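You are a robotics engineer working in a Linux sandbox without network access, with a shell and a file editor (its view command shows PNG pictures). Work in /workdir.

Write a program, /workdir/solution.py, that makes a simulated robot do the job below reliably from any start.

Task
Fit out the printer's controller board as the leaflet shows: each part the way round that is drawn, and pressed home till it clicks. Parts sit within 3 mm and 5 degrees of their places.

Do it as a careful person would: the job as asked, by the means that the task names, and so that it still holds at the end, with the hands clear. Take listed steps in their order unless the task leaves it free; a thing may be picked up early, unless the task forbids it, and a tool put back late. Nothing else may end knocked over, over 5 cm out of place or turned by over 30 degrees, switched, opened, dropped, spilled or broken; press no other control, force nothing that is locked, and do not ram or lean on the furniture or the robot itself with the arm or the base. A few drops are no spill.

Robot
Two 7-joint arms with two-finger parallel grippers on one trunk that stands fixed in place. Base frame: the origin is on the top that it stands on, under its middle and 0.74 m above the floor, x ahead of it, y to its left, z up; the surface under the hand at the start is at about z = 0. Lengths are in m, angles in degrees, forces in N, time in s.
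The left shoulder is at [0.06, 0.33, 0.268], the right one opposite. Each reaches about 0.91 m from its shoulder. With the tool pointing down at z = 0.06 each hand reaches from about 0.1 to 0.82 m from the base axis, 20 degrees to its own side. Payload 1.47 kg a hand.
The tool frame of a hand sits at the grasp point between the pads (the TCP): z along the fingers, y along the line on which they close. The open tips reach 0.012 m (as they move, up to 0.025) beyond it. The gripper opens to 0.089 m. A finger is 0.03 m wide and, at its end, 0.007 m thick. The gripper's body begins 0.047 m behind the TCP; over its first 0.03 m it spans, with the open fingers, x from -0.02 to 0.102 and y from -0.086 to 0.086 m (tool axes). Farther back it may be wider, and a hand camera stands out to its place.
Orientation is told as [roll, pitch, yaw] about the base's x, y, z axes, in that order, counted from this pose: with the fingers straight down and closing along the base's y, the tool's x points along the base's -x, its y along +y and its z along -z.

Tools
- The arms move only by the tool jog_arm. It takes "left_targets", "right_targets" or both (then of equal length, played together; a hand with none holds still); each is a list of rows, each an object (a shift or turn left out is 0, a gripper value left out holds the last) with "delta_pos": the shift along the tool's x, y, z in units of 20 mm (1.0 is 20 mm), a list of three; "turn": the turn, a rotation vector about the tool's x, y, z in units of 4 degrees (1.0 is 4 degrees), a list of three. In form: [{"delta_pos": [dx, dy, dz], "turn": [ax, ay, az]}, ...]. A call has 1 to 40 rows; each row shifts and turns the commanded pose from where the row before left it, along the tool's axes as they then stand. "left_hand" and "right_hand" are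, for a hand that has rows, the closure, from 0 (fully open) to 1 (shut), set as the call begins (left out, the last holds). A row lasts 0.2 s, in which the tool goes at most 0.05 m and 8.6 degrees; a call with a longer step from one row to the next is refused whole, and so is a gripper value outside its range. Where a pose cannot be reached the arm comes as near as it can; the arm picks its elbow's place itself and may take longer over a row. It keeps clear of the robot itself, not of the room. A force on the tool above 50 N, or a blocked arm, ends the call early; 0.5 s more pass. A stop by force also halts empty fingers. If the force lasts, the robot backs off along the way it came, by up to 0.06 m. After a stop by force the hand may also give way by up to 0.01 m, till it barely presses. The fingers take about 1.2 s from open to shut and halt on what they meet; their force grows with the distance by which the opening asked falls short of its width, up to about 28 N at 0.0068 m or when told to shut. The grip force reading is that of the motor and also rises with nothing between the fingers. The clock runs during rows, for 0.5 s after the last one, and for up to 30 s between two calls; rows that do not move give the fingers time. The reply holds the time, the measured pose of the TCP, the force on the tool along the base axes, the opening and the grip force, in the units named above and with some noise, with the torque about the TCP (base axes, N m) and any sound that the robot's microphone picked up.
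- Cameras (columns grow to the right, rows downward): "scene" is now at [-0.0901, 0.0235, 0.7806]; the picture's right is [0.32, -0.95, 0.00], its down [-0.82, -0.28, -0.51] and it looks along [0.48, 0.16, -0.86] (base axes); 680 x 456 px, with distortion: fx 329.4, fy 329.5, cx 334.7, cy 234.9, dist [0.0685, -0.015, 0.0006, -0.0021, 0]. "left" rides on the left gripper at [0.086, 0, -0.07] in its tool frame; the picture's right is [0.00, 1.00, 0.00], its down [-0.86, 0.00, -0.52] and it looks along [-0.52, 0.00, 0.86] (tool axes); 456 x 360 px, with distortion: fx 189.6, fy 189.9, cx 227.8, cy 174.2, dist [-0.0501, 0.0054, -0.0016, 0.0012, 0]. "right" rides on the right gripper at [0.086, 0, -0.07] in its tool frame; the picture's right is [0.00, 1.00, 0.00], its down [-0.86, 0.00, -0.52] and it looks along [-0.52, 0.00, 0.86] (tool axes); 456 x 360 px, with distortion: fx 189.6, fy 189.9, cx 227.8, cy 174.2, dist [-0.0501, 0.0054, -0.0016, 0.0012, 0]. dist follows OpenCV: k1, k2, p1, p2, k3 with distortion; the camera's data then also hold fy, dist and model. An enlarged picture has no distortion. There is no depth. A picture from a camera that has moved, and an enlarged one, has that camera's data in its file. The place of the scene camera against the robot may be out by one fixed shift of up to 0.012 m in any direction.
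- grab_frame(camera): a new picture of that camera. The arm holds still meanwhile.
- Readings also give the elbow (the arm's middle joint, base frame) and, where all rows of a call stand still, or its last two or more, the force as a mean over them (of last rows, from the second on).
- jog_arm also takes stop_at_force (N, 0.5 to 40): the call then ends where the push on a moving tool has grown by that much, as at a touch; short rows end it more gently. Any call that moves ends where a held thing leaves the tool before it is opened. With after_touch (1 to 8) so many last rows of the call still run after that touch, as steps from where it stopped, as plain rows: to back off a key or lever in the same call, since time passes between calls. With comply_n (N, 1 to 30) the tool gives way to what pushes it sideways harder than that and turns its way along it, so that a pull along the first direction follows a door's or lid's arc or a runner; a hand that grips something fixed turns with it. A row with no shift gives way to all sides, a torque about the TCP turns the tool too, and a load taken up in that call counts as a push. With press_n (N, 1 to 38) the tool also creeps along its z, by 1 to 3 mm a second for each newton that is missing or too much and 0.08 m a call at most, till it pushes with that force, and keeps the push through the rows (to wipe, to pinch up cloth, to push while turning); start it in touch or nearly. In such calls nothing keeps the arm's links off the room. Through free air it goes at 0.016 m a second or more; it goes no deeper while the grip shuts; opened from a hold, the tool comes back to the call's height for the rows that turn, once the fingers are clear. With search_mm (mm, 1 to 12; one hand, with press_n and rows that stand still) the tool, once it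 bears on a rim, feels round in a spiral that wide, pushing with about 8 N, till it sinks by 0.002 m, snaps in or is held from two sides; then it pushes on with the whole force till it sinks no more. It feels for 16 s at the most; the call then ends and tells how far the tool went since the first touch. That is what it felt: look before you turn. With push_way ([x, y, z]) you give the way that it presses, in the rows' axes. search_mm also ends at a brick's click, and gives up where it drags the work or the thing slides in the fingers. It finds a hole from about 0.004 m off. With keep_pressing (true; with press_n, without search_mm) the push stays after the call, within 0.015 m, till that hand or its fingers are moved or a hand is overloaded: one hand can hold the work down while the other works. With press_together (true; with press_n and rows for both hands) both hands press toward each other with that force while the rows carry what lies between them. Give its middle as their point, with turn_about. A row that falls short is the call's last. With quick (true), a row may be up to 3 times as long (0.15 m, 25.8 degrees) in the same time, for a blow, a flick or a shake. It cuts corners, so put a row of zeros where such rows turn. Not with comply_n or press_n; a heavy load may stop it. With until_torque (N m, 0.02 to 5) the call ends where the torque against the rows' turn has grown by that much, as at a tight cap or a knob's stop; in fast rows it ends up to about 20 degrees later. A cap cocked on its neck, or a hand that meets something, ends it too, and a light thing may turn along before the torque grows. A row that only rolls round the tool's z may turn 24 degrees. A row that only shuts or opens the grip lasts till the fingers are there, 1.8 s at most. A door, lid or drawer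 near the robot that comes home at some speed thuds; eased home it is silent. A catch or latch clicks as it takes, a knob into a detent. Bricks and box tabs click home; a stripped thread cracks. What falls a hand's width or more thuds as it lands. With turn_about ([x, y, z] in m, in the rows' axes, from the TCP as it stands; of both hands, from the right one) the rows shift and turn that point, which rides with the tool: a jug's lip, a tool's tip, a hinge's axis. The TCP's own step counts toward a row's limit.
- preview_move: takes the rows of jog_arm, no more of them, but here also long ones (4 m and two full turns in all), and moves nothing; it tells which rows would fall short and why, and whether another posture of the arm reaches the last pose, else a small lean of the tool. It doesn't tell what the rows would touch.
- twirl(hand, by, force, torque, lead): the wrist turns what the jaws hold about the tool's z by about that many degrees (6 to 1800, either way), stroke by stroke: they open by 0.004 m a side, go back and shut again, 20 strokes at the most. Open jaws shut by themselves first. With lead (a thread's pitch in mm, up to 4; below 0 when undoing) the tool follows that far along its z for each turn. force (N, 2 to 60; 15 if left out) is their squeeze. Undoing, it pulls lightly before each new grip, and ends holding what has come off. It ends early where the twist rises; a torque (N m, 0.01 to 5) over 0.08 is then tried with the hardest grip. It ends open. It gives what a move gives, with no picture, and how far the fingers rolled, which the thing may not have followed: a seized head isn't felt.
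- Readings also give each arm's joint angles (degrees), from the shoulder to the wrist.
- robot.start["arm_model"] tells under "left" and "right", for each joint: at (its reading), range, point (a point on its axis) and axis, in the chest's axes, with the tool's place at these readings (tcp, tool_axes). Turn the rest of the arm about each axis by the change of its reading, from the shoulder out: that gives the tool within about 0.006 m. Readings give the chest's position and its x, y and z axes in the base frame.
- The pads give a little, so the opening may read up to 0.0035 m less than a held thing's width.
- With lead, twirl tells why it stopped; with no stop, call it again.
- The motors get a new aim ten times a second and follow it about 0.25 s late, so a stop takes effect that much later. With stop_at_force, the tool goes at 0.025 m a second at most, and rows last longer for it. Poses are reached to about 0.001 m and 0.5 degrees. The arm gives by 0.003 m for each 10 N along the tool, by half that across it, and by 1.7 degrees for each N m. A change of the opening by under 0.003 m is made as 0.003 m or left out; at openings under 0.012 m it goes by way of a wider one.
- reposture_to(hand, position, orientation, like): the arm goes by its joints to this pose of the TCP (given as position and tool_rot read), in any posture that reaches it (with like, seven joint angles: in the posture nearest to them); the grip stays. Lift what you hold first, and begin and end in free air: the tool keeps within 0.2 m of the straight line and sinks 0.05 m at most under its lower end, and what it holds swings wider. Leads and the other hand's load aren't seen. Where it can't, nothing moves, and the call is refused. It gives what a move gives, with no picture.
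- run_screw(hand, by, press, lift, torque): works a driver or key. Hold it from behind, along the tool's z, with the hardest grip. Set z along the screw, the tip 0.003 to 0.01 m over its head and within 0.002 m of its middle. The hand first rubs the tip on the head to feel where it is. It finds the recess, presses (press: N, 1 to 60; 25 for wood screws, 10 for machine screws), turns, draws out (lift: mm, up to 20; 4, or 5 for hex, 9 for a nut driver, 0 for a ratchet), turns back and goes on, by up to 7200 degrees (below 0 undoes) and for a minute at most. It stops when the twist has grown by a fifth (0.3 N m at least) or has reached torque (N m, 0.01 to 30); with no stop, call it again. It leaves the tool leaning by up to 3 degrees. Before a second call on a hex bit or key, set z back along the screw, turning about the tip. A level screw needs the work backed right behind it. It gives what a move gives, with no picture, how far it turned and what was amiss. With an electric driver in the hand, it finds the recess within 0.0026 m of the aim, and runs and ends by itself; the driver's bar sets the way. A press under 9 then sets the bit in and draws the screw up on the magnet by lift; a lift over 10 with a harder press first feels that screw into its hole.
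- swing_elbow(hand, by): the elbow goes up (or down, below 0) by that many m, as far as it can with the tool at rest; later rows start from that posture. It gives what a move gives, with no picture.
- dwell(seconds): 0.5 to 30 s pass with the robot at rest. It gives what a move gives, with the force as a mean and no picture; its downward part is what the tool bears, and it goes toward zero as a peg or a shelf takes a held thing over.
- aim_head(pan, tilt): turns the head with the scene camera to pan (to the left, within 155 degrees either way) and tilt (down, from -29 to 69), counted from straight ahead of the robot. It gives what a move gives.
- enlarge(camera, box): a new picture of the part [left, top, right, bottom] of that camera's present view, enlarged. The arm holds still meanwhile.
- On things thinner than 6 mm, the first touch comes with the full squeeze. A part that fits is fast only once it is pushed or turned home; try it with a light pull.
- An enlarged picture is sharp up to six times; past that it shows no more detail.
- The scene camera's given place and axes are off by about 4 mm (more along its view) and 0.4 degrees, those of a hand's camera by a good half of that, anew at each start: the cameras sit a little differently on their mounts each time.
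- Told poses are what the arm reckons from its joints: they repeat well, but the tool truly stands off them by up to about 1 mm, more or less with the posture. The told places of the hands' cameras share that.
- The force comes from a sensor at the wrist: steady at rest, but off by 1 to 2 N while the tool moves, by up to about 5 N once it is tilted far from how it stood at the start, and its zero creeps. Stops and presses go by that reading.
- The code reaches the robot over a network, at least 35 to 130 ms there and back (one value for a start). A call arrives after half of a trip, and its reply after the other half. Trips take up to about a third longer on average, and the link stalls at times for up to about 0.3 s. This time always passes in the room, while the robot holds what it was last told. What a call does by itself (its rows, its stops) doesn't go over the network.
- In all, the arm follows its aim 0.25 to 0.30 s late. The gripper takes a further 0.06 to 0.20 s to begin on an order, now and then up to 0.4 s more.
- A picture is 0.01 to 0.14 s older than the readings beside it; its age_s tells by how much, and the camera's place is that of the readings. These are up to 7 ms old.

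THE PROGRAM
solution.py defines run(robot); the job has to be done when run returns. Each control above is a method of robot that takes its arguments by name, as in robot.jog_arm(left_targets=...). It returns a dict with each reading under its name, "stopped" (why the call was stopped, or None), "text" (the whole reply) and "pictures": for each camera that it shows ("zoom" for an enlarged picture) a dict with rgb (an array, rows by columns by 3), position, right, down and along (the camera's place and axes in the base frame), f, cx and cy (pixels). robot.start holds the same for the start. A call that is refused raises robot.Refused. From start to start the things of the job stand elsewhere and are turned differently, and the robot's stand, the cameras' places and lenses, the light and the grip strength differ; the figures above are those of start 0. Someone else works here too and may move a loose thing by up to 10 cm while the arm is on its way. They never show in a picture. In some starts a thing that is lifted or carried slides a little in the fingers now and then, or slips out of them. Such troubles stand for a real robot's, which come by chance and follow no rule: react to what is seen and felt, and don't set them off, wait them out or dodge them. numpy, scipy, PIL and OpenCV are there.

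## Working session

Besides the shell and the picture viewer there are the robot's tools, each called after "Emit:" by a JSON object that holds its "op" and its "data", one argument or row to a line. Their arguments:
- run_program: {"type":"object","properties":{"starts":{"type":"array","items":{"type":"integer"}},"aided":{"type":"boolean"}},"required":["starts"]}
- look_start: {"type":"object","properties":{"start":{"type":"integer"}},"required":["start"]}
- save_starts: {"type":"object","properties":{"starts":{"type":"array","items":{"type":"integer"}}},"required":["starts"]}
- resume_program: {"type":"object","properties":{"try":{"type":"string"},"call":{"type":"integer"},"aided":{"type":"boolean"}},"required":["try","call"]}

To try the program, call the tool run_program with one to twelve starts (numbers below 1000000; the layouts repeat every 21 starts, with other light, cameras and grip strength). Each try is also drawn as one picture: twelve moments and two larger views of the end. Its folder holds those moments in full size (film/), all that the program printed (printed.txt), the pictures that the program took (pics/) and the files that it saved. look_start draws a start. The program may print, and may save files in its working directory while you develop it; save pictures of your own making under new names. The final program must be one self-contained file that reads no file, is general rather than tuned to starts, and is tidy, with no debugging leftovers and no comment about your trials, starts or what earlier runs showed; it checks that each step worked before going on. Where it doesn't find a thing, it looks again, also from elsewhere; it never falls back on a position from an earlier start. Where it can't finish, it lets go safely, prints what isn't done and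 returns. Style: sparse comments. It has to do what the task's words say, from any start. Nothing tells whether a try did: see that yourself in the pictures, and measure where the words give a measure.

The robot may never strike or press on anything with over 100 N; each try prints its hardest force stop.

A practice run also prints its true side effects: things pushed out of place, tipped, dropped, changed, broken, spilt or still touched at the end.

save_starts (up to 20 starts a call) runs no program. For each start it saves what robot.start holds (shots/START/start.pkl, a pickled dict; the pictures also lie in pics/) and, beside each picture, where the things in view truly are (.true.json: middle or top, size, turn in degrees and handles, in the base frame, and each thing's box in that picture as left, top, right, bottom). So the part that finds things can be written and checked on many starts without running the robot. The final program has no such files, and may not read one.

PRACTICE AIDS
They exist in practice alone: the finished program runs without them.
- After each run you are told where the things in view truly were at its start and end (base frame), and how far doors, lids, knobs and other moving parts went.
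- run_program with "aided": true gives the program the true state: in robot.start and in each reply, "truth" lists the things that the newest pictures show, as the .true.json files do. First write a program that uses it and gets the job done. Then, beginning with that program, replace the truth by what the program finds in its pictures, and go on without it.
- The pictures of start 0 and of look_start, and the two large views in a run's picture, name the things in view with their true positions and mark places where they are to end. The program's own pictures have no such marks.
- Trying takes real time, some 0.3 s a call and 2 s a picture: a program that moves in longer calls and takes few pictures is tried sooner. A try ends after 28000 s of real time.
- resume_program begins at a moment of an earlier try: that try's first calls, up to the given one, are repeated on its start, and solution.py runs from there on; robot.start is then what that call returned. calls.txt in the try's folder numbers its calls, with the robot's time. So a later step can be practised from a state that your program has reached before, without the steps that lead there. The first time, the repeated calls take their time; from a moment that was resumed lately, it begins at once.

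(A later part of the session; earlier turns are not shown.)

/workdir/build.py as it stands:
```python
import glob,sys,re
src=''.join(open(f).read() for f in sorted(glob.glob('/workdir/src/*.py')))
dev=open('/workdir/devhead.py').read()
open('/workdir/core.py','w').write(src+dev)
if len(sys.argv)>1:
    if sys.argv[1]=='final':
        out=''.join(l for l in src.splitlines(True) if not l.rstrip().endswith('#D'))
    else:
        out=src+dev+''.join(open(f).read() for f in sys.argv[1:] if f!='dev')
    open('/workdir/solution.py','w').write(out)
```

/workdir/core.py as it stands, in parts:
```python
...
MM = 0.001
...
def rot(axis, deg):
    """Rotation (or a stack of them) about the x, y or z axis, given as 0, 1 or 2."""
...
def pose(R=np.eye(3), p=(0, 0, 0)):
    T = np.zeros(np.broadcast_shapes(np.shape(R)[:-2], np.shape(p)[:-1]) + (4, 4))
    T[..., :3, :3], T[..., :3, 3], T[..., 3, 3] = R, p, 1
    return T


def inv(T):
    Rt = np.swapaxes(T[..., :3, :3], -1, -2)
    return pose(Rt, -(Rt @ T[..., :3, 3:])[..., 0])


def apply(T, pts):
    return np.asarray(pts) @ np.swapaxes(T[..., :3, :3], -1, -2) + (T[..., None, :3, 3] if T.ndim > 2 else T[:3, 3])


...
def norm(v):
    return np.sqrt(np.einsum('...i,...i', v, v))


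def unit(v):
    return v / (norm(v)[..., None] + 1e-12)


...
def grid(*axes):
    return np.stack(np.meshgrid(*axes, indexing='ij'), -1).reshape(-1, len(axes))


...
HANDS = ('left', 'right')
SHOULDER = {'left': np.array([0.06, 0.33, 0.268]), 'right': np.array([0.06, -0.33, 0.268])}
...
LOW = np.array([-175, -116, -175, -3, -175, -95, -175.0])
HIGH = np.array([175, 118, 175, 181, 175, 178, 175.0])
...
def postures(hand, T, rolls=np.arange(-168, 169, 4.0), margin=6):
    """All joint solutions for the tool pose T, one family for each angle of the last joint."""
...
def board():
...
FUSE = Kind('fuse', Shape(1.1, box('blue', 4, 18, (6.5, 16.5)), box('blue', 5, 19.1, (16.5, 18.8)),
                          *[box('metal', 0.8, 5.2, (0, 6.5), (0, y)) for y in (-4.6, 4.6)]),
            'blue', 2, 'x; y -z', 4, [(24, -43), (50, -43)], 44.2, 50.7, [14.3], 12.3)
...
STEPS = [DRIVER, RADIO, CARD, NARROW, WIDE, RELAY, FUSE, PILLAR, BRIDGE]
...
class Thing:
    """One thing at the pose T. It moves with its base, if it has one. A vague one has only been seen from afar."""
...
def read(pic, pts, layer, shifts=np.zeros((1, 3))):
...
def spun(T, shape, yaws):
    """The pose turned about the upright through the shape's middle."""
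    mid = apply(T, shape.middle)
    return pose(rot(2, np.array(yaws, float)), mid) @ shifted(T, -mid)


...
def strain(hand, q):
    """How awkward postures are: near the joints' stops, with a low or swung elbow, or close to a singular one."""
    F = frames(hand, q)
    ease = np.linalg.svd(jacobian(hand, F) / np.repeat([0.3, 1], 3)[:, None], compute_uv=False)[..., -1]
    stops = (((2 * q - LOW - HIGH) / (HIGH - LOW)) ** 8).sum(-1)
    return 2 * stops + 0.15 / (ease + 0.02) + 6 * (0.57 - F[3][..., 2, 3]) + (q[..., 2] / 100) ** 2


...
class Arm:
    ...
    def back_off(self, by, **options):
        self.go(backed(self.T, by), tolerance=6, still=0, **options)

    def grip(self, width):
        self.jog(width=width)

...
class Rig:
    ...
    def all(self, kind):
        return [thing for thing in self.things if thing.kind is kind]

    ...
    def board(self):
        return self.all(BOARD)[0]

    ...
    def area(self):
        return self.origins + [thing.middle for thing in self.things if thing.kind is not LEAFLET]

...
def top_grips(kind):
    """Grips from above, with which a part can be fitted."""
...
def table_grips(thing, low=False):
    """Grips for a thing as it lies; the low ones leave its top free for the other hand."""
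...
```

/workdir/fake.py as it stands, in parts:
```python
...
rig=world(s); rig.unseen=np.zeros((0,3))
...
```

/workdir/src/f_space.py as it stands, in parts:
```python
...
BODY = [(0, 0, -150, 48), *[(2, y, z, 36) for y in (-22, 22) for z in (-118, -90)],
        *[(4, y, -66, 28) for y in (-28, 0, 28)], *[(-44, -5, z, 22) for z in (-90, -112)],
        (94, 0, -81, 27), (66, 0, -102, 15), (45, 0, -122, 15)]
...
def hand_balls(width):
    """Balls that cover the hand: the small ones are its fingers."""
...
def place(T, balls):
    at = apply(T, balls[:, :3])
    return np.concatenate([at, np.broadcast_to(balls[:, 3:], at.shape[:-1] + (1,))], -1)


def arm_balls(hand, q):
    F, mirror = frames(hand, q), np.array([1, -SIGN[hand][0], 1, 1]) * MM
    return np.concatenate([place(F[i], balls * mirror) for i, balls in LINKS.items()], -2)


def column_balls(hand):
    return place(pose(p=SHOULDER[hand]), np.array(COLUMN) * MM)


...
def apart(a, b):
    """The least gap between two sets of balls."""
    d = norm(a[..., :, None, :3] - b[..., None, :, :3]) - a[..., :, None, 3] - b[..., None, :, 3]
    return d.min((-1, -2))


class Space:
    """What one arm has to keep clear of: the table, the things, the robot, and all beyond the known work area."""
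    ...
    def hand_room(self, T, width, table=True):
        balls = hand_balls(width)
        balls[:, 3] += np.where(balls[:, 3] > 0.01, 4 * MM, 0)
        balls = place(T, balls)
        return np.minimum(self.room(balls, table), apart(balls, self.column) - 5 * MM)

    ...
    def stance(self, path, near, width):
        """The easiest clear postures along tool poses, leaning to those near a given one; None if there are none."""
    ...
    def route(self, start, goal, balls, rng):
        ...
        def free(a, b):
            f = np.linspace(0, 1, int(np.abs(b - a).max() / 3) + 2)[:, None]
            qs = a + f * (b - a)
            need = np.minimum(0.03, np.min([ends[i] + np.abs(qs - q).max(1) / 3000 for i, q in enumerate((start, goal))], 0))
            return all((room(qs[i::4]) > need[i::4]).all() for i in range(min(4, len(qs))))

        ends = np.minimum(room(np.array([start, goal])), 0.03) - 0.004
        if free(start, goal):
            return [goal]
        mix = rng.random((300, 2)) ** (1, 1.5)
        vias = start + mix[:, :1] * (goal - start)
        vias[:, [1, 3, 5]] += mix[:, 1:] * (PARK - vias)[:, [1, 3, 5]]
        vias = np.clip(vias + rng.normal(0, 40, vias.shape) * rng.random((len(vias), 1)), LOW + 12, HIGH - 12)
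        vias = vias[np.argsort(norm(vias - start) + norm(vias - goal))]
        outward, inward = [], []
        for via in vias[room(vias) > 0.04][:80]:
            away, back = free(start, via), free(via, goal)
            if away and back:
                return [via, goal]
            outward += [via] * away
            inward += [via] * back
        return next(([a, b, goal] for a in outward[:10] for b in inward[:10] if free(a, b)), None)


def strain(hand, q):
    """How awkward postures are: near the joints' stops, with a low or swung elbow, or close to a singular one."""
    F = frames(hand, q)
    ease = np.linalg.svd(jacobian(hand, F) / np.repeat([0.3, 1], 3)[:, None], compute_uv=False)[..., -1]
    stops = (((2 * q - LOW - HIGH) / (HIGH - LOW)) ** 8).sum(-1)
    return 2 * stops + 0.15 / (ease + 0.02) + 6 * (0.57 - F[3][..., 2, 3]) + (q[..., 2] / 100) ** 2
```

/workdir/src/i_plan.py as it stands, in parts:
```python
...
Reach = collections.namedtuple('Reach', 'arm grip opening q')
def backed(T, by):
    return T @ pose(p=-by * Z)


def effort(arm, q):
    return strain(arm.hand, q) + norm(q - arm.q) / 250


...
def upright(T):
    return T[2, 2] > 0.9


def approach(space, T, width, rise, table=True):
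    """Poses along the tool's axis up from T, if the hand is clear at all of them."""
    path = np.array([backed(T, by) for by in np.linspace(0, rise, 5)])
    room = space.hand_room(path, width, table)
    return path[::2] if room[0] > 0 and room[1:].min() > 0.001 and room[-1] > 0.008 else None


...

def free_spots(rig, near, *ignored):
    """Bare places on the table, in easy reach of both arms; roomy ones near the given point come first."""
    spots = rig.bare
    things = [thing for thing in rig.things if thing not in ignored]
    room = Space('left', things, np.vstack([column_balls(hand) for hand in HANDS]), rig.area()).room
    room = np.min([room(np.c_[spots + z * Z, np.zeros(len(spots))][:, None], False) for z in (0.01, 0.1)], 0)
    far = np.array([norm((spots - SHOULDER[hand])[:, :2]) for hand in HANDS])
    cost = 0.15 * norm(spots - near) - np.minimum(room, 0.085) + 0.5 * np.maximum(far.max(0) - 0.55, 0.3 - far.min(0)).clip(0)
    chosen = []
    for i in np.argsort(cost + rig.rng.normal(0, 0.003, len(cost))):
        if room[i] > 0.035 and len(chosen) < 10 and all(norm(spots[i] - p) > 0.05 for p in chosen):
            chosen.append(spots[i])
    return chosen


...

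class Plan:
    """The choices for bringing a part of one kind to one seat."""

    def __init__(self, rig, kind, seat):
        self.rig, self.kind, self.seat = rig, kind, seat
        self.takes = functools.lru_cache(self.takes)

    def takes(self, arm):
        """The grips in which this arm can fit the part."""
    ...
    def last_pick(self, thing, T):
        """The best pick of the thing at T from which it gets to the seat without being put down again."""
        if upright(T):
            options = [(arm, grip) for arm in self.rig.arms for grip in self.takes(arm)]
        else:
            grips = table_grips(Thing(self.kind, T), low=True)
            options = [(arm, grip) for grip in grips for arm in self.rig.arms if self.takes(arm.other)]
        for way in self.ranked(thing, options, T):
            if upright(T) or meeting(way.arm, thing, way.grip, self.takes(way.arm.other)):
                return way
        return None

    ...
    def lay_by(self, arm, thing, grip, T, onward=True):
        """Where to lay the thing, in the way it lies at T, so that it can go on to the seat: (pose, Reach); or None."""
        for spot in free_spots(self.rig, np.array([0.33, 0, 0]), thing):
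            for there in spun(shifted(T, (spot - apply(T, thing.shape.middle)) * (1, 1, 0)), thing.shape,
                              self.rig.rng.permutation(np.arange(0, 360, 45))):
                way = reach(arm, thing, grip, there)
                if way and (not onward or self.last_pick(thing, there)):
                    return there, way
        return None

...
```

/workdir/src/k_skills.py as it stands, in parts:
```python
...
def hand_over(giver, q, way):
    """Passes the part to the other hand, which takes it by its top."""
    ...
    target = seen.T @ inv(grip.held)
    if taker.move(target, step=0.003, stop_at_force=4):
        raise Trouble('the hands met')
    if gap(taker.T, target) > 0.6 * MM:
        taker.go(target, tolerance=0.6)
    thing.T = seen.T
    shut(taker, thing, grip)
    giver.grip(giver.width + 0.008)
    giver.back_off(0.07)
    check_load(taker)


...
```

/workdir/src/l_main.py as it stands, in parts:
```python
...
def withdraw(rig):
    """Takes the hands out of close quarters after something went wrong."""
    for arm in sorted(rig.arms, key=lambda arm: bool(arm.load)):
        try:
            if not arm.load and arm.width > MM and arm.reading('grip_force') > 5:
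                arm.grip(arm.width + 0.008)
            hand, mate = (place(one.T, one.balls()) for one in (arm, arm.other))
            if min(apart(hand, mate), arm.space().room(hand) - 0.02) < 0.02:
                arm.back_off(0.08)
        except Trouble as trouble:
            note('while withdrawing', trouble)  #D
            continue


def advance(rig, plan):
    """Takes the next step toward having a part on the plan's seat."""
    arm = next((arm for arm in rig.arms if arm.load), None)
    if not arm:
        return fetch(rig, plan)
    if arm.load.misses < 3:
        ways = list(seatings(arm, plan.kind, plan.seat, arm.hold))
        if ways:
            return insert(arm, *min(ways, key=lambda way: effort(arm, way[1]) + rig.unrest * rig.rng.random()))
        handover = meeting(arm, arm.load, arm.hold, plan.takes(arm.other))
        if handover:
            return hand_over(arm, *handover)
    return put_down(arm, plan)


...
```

```bash
cd /workdir && cat > t16.py <<'E'
from dv import *
np.set_printoptions(precision=2,suppress=True,linewidth=200)
# strain of the best posture for a tool direction at a spot (roll ignored: best over rolls)
def best(hand,p,d):
    out=[]
    for roll in (0,90,180,270):
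        x=unit(np.cross(np.cross(d,X),d)); R=np.c_[x,np.cross(d,x),d]@rot(2,roll)
        qs=postures(hand,pose(R,p),np.arange(-168,169,8.0),9)
        if len(qs): c=strain(hand,qs)+norm((qs-[-10,0,0,110,0,75,0])[:,:6])/250; out.append((c.min(),qs[c.argmin()]))
    return min(out,key=lambda o:o[0]) if out else (99,None)
for z in (0.13,0.22):
  for x in (0.3,0.4,0.5,0.6):
    for y in (0,0.12):
        p=np.array([x,y,z]); res=[]
        for az in range(0,360,30):
          for el in (25,35,45,55,65):
            a=np.array([np.cos(np.radians(az))*np.cos(np.radians(el)),np.sin(np.radians(az))*np.cos(np.radians(el)),-np.sin(np.radians(el))])
            if a[1]>0.3: continue
            u=unit(-Z-a*(a@-Z)); v=np.cross(a,u)
            cl,ql=best('left',p,a)
            for ph in (-60,-30,0,30,60):
                b=u*np.cos(np.radians(ph))+v*np.sin(np.radians(ph))
                if b[2]>-0.3: continue
                cr,qr=best('right',p,b); res.append((cl+cr,a,b,ql,qr))
        r=min(res,key=lambda r:r[0]); print(p,round(r[0],2),r[1],r[2],r[3].round(),r[4].round())
E
OMP_NUM_THREADS=1 python t16.py
```

```text
[0.3  0.   0.13] 1.7 [-0.41 -0.71 -0.57] [-0.61  0.68 -0.41] [ 37.   3.  -7. 143.  68.  62. -32.] [ 42.  16. -18. 132.  66.  82. -40.]
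[0.3  0.12 0.13] 1.63 [-0.71 -0.41 -0.57] [ 0.68 -0.18 -0.71] [  8.  10.   7. 131.  35.  84.  72.] [ 70.  19.   9. 117. -56.  64. -72.]
[0.4  0.   0.13] 1.72 [-0.41 -0.71 -0.57] [-0.18  0.68 -0.71] [ -1.  18.  25. 125.  56.  62.  64.] [ 16.   7.  14. 134.  64.  48. -24.]
[0.4  0.12 0.13] 1.75 [-0.41 -0.71 -0.57] [-0.18  0.68 -0.71] [ -9.  13.  16. 130.  48.  73.  56.] [ 42.  18.   1. 120.  69.  42. -16.]
[0.5  0.   0.13] 1.98 [-0.29 -0.5  -0.82] [-0.08  0.86 -0.5 ] [ 18.  25.   8. 106.  38.  60.  88.] [  3.  22.  17. 121.  76.  53.  48.]
[0.5  0.12 0.13] 1.99 [-0.21 -0.37 -0.91] [-0.04  0.93 -0.37] [  7.  15.   9. 117.  26.  58.  88.] [ 31.  30.   0. 112.  98.  56. -48.]
[0.6  0.   0.13] 2.34 [-0.   -0.82 -0.57] [ 0.    0.57 -0.82] [ 11.  32.   8. 102.  69.  51. -32.] [ 20.  30.   4. 100.  45.  45.  -8.]
[0.6  0.12 0.13] 2.44 [-0.   -0.57 -0.82] [ 0.    0.82 -0.57] [  5.  24.   6. 107.  43.  50.  72.] [ 24.  40.   7.  90.  72.  44. -24.]
[0.3  0.   0.22] 1.45 [-0.71 -0.41 -0.57] [ 0.68 -0.18 -0.71] [ 29.   8.  -0. 119.  45.  90.  88.] [ 62. -12.  13. 139. -49.  63.  96.]
[0.3  0.12 0.22] 1.41 [-0.57  0.   -0.82] [ 0.82 -0.   -0.57] [ 13.  -4.  15. 123.  17.  92.  24.] [ 59.   5.  23. 125. -68.  64.  32.]
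[0.4  0.   0.22] 1.45 [-0.   -0.42 -0.91] [-0.5   0.78 -0.37] [ 38.  -8.  -1. 133.  29.  43. -72.] [ 15.  14.   2. 119.  64.  86. -32.]
[0.4  0.12 0.22] 1.43 [-0.41 -0.71 -0.57] [-0.18  0.68 -0.71] [ -8.   2.  13. 126.  48.  84.  64.] [ 36.   8.   6. 119.  58.  47.  88.]
[0.5  0.   0.22] 1.63 [-0.   -0.71 -0.71] [ 0.    0.71 -0.71] [  10.    6.   15.  121.   58.   47. -104.] [  10.    6.   15.  121.   58.   47. -104.]
[0.5  0.12 0.22] 1.73 [-0.29 -0.5  -0.82] [-0.08  0.86 -0.5 ] [  6.  11.   6. 108.  33.  76. -96.] [ 16.  20.  19. 110.  75.  47. -24.]
[0.6  0.   0.22] 1.96 [-0.   -0.71 -0.71] [ 0.    0.71 -0.71] [12. 23.  9. 99. 51. 53. 80.] [12. 23.  9. 99. 51. 53. 80.]
[0.6  0.12 0.22] 2.08 [-0.   -0.42 -0.91] [ 0.    0.91 -0.42] [  9.  17.   4. 100.  27.  59.   0.] [28. 33. -1. 92. 82. 55. 64.]
```

```bash
cd /workdir && python - <<'E'
f='src/i_plan.py'; s=open(f).read()
a=s.index('def free_spots'); b=s.index('class Plan')
s=s[:a]+'''def open_spots(rig, spots, cost, *ignored):
    """The best few of these places on the table, by their cost and the room around them, with that room."""
    things = [thing for thing in rig.things if thing not in ignored and thing.base not in rig.arms]
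    room = Space('left', things, np.vstack([column_balls(hand) for hand in HANDS]), rig.area()).room
    room = np.min([room(np.c_[spots + z * Z, np.zeros(len(spots))][:, None], False) for z in (0.01, 0.1)], 0)
    chosen = []
    for i in np.argsort(cost - np.minimum(room, 0.085) + rig.rng.normal(0, 0.002 + 0.01 * rig.unrest, len(cost))):
        if len(chosen) < 12 and all(norm(spots[i] - p) > 0.05 for p, _ in chosen):
            chosen.append((spots[i], room[i]))
    return chosen


def meeting(giver, thing, grip, takes):
    """Yields where the other arm can take the part over, in one of the given grips: (giver's posture, Reach)."""
    taker, shape = giver.other, thing.shape
    giving = place(inv(grip.held), np.vstack([hand_balls(grip.width), hand_balls(grip.width + 0.008)]))
    takes = [take for take in takes if min(apart(place(backed(inv(take.held), by), hand_balls(take.width + 0.008)), giving)
                                           for by in (0, 0.02, 0.05)) > 0.3 * MM]
    if not takes:
        return
    spaces = giver.space(thing), taker.space(thing)
    body, inward = hand_balls(0.03)[:len(BODY)], -np.sign(SHOULDER[giver.hand][1])
    spots = grid(np.arange(0.3, 0.6, 0.03), np.arange(-0.15, 0.16, 0.03), [0])
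    for spot, room in open_spots(giver.rig, spots, 0.3 * norm(spots - 0.42 * X), thing)[:5]:
        for ahead, roll in itertools.product((-0.2, -0.7, 0.3), (0, 20, -20)):
            aims = unit(np.array([[ahead, inward, -1], [ahead, -inward, -1]])) @ rot(0, roll)
            R = Rotation.align_vectors(aims, [grip.held[2, :3], -Z])[0].as_matrix()
            T = pose(R, spot + (0.13 if room > 0.04 else 0.18) * Z - R @ shape.middle)
            path = approach(spaces[0], T @ inv(grip.held), grip.width + 0.008, 0.09)
            qs = None if path is None or spaces[0].hand_room(path[0], 0.04) < 0.025 else spaces[0].stance(path, giver.q, grip.width)
            if qs is None:
                continue
            space = taker.space(thing)
            space.balls = np.vstack([space.balls, arm_balls(giver.hand, qs[0]) + (0, 0, 0, 0.01), place(path[0], body)])
            for take in takes[:4]:
                way = approach(space, T @ inv(take.held), take.width + 0.008, 0.07)
                ts = None if way is None or spaces[1].hand_room(way[0], 0.04) < 0.025 else space.stance(way, taker.q, take.width)
                if ts is not None:
                    yield qs[0], Reach(taker, take, take.width + 0.008, ts[-1])


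'''+s[b:]
s=s.replace("if upright(T) or meeting(way.arm, thing, way.grip, self.takes(way.arm.other)):","if upright(T) or any(meeting(way.arm, thing, way.grip, self.takes(way.arm.other))):")
s=s.replace('''        for spot in free_spots(self.rig, np.array([0.33, 0, 0]), thing):
            for there in spun(''','''        spots = self.rig.bare
        far = np.array([norm((spots - SHOULDER[hand])[:, :2]) for hand in HANDS])
        cost = 0.15 * norm(spots - 0.36 * X) + 0.5 * np.maximum(far.max(0) - 0.58, 0.28 - far.min(0)).clip(0)
        for spot in [spot for spot, room in open_spots(self.rig, spots, cost, thing) if room > 0.02 + thing.shape.radius]:
            for there in spun(''')
open(f,'w').write(s)
def sub(f,a,b,n=1):
    s=open(f).read(); assert a in s,(f,a); open(f,'w').write(s.replace(a,b,n))
sub('src/l_main.py','''        handover = meeting(arm, arm.load, arm.hold, plan.takes(arm.other))
        if handover:
            return hand_over(arm, *handover)
''','''        ways = list(itertools.islice(meeting(arm, arm.load, arm.hold, plan.takes(arm.other)), 10))
        if ways:
            return hand_over(arm, *min(ways, key=lambda way: effort(arm, way[0]) + effort(arm.other, way[1].q) + 2 * way[1].grip.cost))
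''')
sub('src/l_main.py','''            if min(apart(hand, mate), arm.space().room(hand) - 0.02) < 0.02:
                arm.back_off(0.08)
''','''            room = min(apart(hand, mate), arm.space().room(hand) - 0.02)
            if room < 0.02 or room < 0.08 and arm.space().hand_room(backed(arm.T, 0.08), arm.width) > room + 0.02:
                arm.back_off(0.08)
''')
sub('src/k_skills.py','giver.back_off(0.07)','giver.back_off(0.09)')
s=open('src/f_space.py').read()
a=s.index('        outward, inward = [], []'); b=s.index('def strain')
s=s[:a]+'''        vias = vias[room(vias) > 0.04]
        for via in vias[:50]:
            if free(start, via) and free(via, goal):
                return [via, goal]
        trees = [[start]], [[goal]]
        for i in range(500 if len(vias) else 0):
            aim = vias[rng.integers(len(vias))] + rng.normal(0, 25, 7)
            path = min(trees[i % 2], key=lambda path: norm(path[-1] - aim))
            via = np.clip(path[-1] + unit(aim - path[-1]) * rng.uniform(8, 50), LOW + 10, HIGH - 10)
            if free(path[-1], via):
                trees[i % 2].append(path + [via])
                rest = min(trees[1 - i % 2], key=lambda path: norm(path[-1] - via))
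                if free(via, rest[-1]):
                    stops, way = (path + [via] + rest[::-1])[::1 - 2 * (i % 2)], []
                    while len(stops) > 1:
                        stops = stops[next((j for j in range(len(stops) - 1, 1, -1) if free(stops[0], stops[j])), 1):]
                        way.append(stops[0])
                    return way
        return None


'''+s[b:]
open('src/f_space.py','w').write(s)
E
python build.py; cat > fk.sh <<'E'
#!/bin/sh
echo "$@" | tr ' ' '\n' | OMP_NUM_THREADS=1 xargs -P2 -I{} sh -c 'python fake.py {} 2>&1 | tail -4'
E
chmod +x fk.sh; ./fk.sh 3 7 0 4
```

```text
7 driv 38/1 driv 43/1 driv 42/1 driv 45/1 driv 44/1 radi 18/1 card 29/1 narr 38/2 narr 56/2 wide 65/3 rela 44/1 fuse 41/2 fuse 28/2!there is no way to take up a fuse pill 30/2 pill 21/1 fan  22/0 T 605 lay 3 trouble 11 follow 0
3 driv 39/2 driv 49/2 driv 42/2 driv 47/1 driv 60/2 radi 18/1 card 28/1 narr 35/2 narr 42/1 wide 69/2 rela 57/3 fuse 47/2 fuse 45/1 pill 23/1 pill 20/1 fan  22/1 T 646 lay 3 trouble 0 follow 0
4 driv 42/2 driv 46/1 driv 45/1 driv 47/1 driv 47/1 radi 18/1 card 24/1 narr 38/1 narr 62/2 wide 39/1 rela 38/1 fuse 45/2 fuse 25/1!there is no way to take up a fuse pill 23/1 pill 20/5 fan  21/0 T 583 lay 2 trouble 11 follow 0
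0 driv 37/2 driv 44/3 driv 42/2 driv 72/3 driv 73/5 radi 28/1 card 33/1 narr 31/1 narr 40/1 wide 41/2 rela 34/1 fuse 42/1 fuse 29/1!there is no way to take up a fuse pill 22/1 pill 37/3 fan  27/1 T 639 lay 3 trouble 11 follow 0
```

```bash
cd /workdir && grep -v "aim\|touch\| in \|FITTED\|meet" tmp/fake4.log | sed -n '/== fuse 1/,/== pillar/p' | head -20 | cut -c1-150; cat > t17.py <<'E'
exec(open('fake.py').read().split('out=[]')[0])
for kind in STEPS[:6]:
    for t,seat in zip(rig.all(kind),kind.seats): t.base,t.own=rig.board,seat
t=rig.all(FUSE)[0]; t.base,t.own=rig.board,FUSE.seats[0]
for g in top_grips(FUSE):
    for T in rig.board.T@FUSE.seats[1]@FUSE.alike[:1]:
        tool=T@inv(g.held); sp=rig.arms[0].space()
        b=place(tool,hand_balls(g.width+.003)); r=sp.room(b[:,None]); i=r.argmin()
        print(round(g.width*1000,1),round(g.cost,2),sp.hand_room(tool,g.width+.003)*1000, (apply(inv(T),b[i,:3])*1000).round(),b[i,3])
E
OMP_NUM_THREADS=1 python t17.py 4
```

```text
490s c355 == fuse 1 real 15
490s c355 way fuse [413.7 -59.1 2.2] left open 31.10 19.10 tilt 0.00
    . 492s c356 rep l [34.5 15.0 15.4 115.5 -5.1 50.1 -135.1] off 0.00
500s c363 shut left fuse 19.10 for 19.10 F [0.0] [0.0 0.0 0.0] [0.0 0.0 0.0 0.0 0.0 0.0]
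502s c364 lay fuse [379.4 -115.0 1.5]
    . 503s c365 rep l [41.9 18.6 16.1 110.5 -6.4 51.7 -118.9] off 0.00
510s c369 TROUBLE there is no way to take up a fuse
512s c370 TROUBLE there is no way to take up a fuse
512s c370 TROUBLE there is no way to take up a fuse
512s c370 TROUBLE there is no way to take up a fuse
512s c370 TROUBLE there is no way to take up a fuse
512s c370 TROUBLE there is no way to take up a fuse
512s c370 TROUBLE there is no way to take up a fuse
512s c370 TROUBLE there is no way to take up a fuse
512s c370 TROUBLE there is no way to take up a fuse
512s c370 TROUBLE there is no way to take up a fuse
512s c370 TROUBLE there is no way to take up a fuse
    . 514s c371 rep l [30.6 0.8 8.5 72.4 -2.2 106.1 -120.1] off 0.00
    . 516s c372 rep l [20.0 -12.0 0.0 40.0 0.0 150.0 -120.0] off 0.00
516s c372 == pillar 0 real 16
5.0 0.98 5.240391597532678 [ 7. 12. 18.] 0.0036000000000000003
5.0 0.98 5.2403915975326765 [ 7. 12. 18.] 0.0036000000000000003
19.1 1.34 3.1500000000000328 [14. 17. 16.] 0.0012
19.1 1.34 3.1500000000000328 [14. 17. 16.] 0.0012
5.0 1.82 5.499999999999907 [ 12. -11.  30.] 0.007
5.0 1.82 -1.2 [ 5. 21. 15.] 0.0012
5.0 1.82 -1.2 [ 5. 21. 15.] 0.0012
5.0 1.82 5.499999999999907 [ 12. -11.  30.] 0.007
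19.1 2.18 2.2828149534536095 [-21.  12.  16.] 0.0012
19.1 2.18 1.6022312538403256 [ 21. -12.  16.] 0.0012
19.1 2.18 1.6022312538403256 [ 21. -12.  16.] 0.0012
19.1 2.18 2.2828149534536095 [-21.  12.  16.] 0.0012
```

```bash
cd /workdir && cat > t17.py <<'E'
from dv import *
np.set_printoptions(precision=1,suppress=True,linewidth=200)
for kind in STEPS[:-1]:
  for rest in kind.rests:
    if upright(rest): continue
    th=Thing(kind,rest); print(kind.name,rest[2,:3],'usual' if any(np.allclose(rest,u) for u in kind.usual) else '')
    for grip in table_grips(th,low=True):
        giving=place(inv(grip.held),np.vstack([hand_balls(grip.width),hand_balls(grip.width+0.008)]))
        c=[min(apart(place(backed(inv(take.held),by),hand_balls(take.width+0.008)),giving) for by in (0,0.02,0.05))*1000 for take in top_grips(kind)[:12]]
        print('   w',round(grip.width*1000,1),'cost',round(grip.cost,1),np.array(c))
  print('   takes',[round(t.width*1000) for t in top_grips(kind)[:12]],np.array([t.cost for t in top_grips(kind)[:12]]))
E
OMP_NUM_THREADS=1 python t17.py
```

```text
driver [ 1.   0.  -0.1] usual
   w 20.3 cost 1.0 [2.8 3.5 2.8 3.5 2.9 2.8 3.5 2.8 2.9 3.5 3.5 3.5]
   w 20.3 cost 1.0 [  2.8   3.5 -15.6   3.5   2.9   2.8   3.5 -17.  -13.    3.5   3.5   3.5]
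driver [-1.   0.  -0.1] usual
   w 20.3 cost 1.0 [-15.6   3.5   2.8   3.5 -17.  -13.    3.5   2.9   2.8   3.5   3.5   3.5]
   w 20.3 cost 1.0 [2.8 3.5 2.8 3.5 2.8 2.9 3.5 2.9 2.8 3.5 3.5 3.5]
driver [0. 1. 0.] 
   w 15.2 cost 1.0 [  2.8   2.7   2.8 -22.4   2.8   2.8   2.8   2.8   2.8 -22.7   2.8 -20.6]
   w 15.2 cost 1.0 [2.8 2.7 2.8 2.7 2.8 2.8 2.8 2.8 2.8 2.8 2.8 2.8]
driver [ 0. -1.  0.] 
   w 15.2 cost 1.0 [2.8 2.7 2.8 2.7 2.9 2.9 2.8 2.9 2.9 2.8 2.8 2.8]
   w 15.2 cost 1.0 [  2.8 -22.4   2.8   2.7   2.9   2.9 -20.6   2.9   2.9   2.8 -22.7   2.8]
driver [ 0.  0. -1.] 
   w 15.2 cost 0.8 [3.  2.9 3.  2.9 3.  3.  2.9 3.  3.  2.9 2.9 2.9]
   w 15.2 cost 0.8 [3.  2.9 3.  2.9 3.  3.  2.9 3.  3.  2.9 2.9 2.9]
   w 20.3 cost 0.8 [3.  2.9 3.  2.9 2.9 2.9 3.  2.9 2.9 3.  3.  3. ]
   w 20.3 cost 0.8 [3.  2.9 3.  2.9 2.9 2.9 3.  2.9 2.9 3.  3.  3. ]
   takes [13, 13, 13, 13, 13, 13, 13, 13, 13, 13, 13, 13] [0.3 0.3 0.3 0.3 1.2 1.2 1.2 1.2 1.2 1.2 1.3 1.3]
radio [1. 0. 0.] 
radio [-1.  0.  0.] 
radio [ 0.  0. -1.] 
   w 17.7 cost 1.2 [2.2 2.  2.2 2.  2.4 2.4 2.2 2.1 2.4 2.4 2.1 2.2]
   w 17.7 cost 1.2 [2.2 2.  2.2 2.  2.4 2.4 2.2 2.1 2.4 2.4 2.1 2.2]
   w 20.3 cost 1.2 [1.9 2.  1.9 2.  2.  2.  2.1 2.1 2.  2.  2.1 2.1]
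   w 20.3 cost 1.2 [1.9 2.  1.9 2.  2.  2.  2.1 2.1 2.  2.  2.1 2.1]
radio [ 0. -1.  0.] 
   w 17.7 cost 1.4 [1.9 2.  1.9 2.  2.1 2.1 2.  2.1 2.1 2.1 2.1 2. ]
   w 17.7 cost 1.4 [  1.9 -22.3   1.9   2.    2.1   2.1 -23.6 -19.6   2.1   2.1   2.1   2. ]
   takes [14, 15, 15, 15, 14, 14, 15, 15, 15, 15, 15, 15] [1.  1.  1.  1.  1.8 1.8 1.8 1.8 1.8 1.8 1.8 1.8]
card [0. 1. 0.] usual
   w 24.0 cost 1.4 [3.8 3.8 3.5 3.5 3.5 3.5]
   w 24.0 cost 1.4 [3.8 3.8 3.5 3.5 3.5 3.5]
card [ 0. -1.  0.] usual
   w 24.0 cost 1.4 [3.8 3.8 3.5 3.5 3.5 3.5]
   w 24.0 cost 1.4 [3.8 3.8 3.5 3.5 3.5 3.5]
   takes [2, 2, 2, 2, 2, 2] [0.  0.  0.9 0.9 0.9 0.9]
narrow terminal [0. 1. 0.] usual
   w 16.0 cost 1.2 [  2.4   2.6   2.4 -22.2   2.4   2.4   2.6   2.3   2.4   2.4 -23.2 -19.8]
   w 16.0 cost 1.2 [2.4 2.6 2.4 2.6 2.4 2.4 2.6 2.3 2.4 2.4 2.3 2.6]
narrow terminal [1. 0. 0.] 
   w 14.0 cost 1.1 [2.3 2.5 2.3 2.5 2.7 2.2 2.3 2.3 2.2 2.7 2.3 2.3]
   w 14.0 cost 1.1 [  2.3   2.5 -22.5   2.5   2.7   2.2   2.3   2.3 -23.2 -20.2   2.3   2.3]
narrow terminal [ 0.  0. -1.] 
   w 16.0 cost 1.0 [2.5 2.5 2.5 2.5 2.4 2.4 2.7 2.7 2.4 2.4 2.7 2.7]
   w 16.0 cost 1.0 [2.5 2.5 2.5 2.5 2.4 2.4 2.7 2.7 2.4 2.4 2.7 2.7]
   w 14.0 cost 1.0 [2.3 2.5 2.3 2.5 2.5 2.5 2.7 2.7 2.5 2.5 2.7 2.7]
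   w 14.0 cost 1.0 [2.3 2.5 2.3 2.5 2.5 2.5 2.7 2.7 2.5 2.5 2.7 2.7]
   takes [14, 16, 14, 16, 14, 14, 16, 16, 14, 14, 16, 16] [0.8 0.8 0.8 0.8 1.6 1.6 1.6 1.6 1.6 1.6 1.6 1.6]
wide terminal [0. 1. 0.] usual
   w 31.0 cost 1.2 [  3.7   3.1   3.7 -22.7   2.3   2.3   3.1   2.9   2.3   2.3 -23.6 -20.3]
   w 31.0 cost 1.2 [3.7 3.1 3.7 3.1 2.3 2.3 3.1 2.9 2.3 2.3 2.9 3.1]
wide terminal [1. 0. 0.] 
   w 14.0 cost 1.2 [  2.4   3.  -22.3   3.    2.5   2.2   2.9   2.9 -23.2 -19.9   2.9   2.9]
   w 14.0 cost 1.2 [2.4 3.  2.4 3.  2.5 2.2 2.9 2.9 2.2 2.5 2.9 2.9]
wide terminal [ 0.  0. -1.] 
   w 31.0 cost 0.9 [3.5 3.2 3.5 3.2 2.5 2.5 3.2 3.2 2.5 2.5 3.2 3.2]
   w 31.0 cost 0.9 [3.5 3.2 3.5 3.2 2.5 2.5 3.2 3.2 2.5 2.5 3.2 3.2]
   w 14.0 cost 1.0 [2.3 6.2 2.3 6.2 2.5 2.5 6.1 6.1 2.5 2.5 6.1 6.1]
   w 14.0 cost 1.0 [2.3 6.2 2.3 6.2 2.5 2.5 6.1 6.1 2.5 2.5 6.1 6.1]
   takes [14, 31, 14, 31, 14, 14, 31, 31, 14, 14, 31, 31] [0.7 0.7 0.7 0.7 1.5 1.5 1.5 1.5 1.5 1.5 1.5 1.5]
relay [1. 0. 0.] usual
   w 23.0 cost 0.8 [3.7 3.6 3.7 3.6 3.9 3.5 3.3 3.3 3.5 3.9 3.3 3.3]
   w 23.0 cost 0.8 [  3.7   3.6 -21.5   3.6   3.9   3.5   3.3   3.3 -22.3 -19.3   3.3   3.3]
relay [0. 1. 0.] 
   w 16.0 cost 0.8 [  3.7   3.3   3.7 -22.    3.5   3.5   3.3   3.3   3.5   3.5 -22.  -20.4]
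   w 16.0 cost 0.8 [3.7 3.3 3.7 3.3 3.7 3.7 3.3 3.3 3.7 3.7 3.3 3.3]
relay [ 0.  0. -1.] 
   w 16.0 cost 0.5 [4.3 3.5 4.3 3.5 4.6 4.6 3.7 3.7 4.6 4.6 3.7 3.7]
   w 16.0 cost 0.5 [4.3 3.5 4.3 3.5 4.6 4.6 3.7 3.7 4.6 4.6 3.7 3.7]
   w 23.0 cost 0.5 [3.9 3.5 3.9 3.5 3.9 3.9 3.7 3.7 3.9 3.9 3.7 3.7]
   w 23.0 cost 0.5 [3.9 3.5 3.9 3.5 3.9 3.9 3.7 3.7 3.9 3.9 3.7 3.7]
   takes [23, 16, 23, 16, 23, 23, 16, 16, 23, 23, 16, 16] [0.3 0.3 0.3 0.3 1.1 1.1 1.1 1.1 1.1 1.1 1.1 1.1]
fuse [1.  0.  0.1] usual
   w 18.0 cost 1.4 [0.8 0.8 1.  1.  1.1 1.1 1.1 1.1 1.7 0.6 0.6 1.7]
   w 18.0 cost 1.4 [  0.8   0.8   1.  -30.4   1.1   1.1   1.1   1.1   1.7   0.6 -30.8 -28.1]
fuse [0. 1. 0.] 
   w 4.0 cost 0.8 [  1.4 -23.7   2.2   2.2   1.5   1.4 -24.  -21.8   2.    2.    2.    2. ]
   w 4.0 cost 0.8 [1.4 1.4 2.2 2.2 1.5 1.4 1.4 1.5 2.  2.  2.  2. ]
fuse [ 0.  0. -1.] 
   w 4.0 cost 0.7 [1.1 1.1 2.3 2.3 1.4 1.4 1.4 1.4 1.9 1.9 1.9 1.9]
   w 4.0 cost 0.7 [1.1 1.1 2.3 2.3 1.4 1.4 1.4 1.4 1.9 1.9 1.9 1.9]
   w 18.0 cost 1.3 [1.8 1.8 2.2 2.2 2.1 2.1 2.1 2.1 2.4 2.4 2.4 2.4]
   w 18.0 cost 1.3 [1.8 1.8 2.2 2.2 2.1 2.1 2.1 2.1 2.4 2.4 2.4 2.4]
   takes [5, 5, 19, 19, 5, 5, 5, 5, 19, 19, 19, 19] [1.  1.  1.3 1.3 1.8 1.8 1.8 1.8 2.2 2.2 2.2 2.2]
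pillar [1. 0. 0.] 
   w 14.6 cost 0.6 [3.9 3.9 3.8 3.8 3.8 3.8 3.8 3.8 3.8 3.8 3.9 3.9]
   w 14.6 cost 0.6 [  3.9 -20.6   3.8   3.8   3.8   3.8   3.8   3.8   3.8   3.8   3.9   3.9]
   takes [15, 15, 15, 15, 15, 15, 15, 15, 15, 15, 15, 15] [0.6 0.6 0.7 0.7 0.7 0.7 0.7 0.7 0.7 0.7 0.8 0.8]
```

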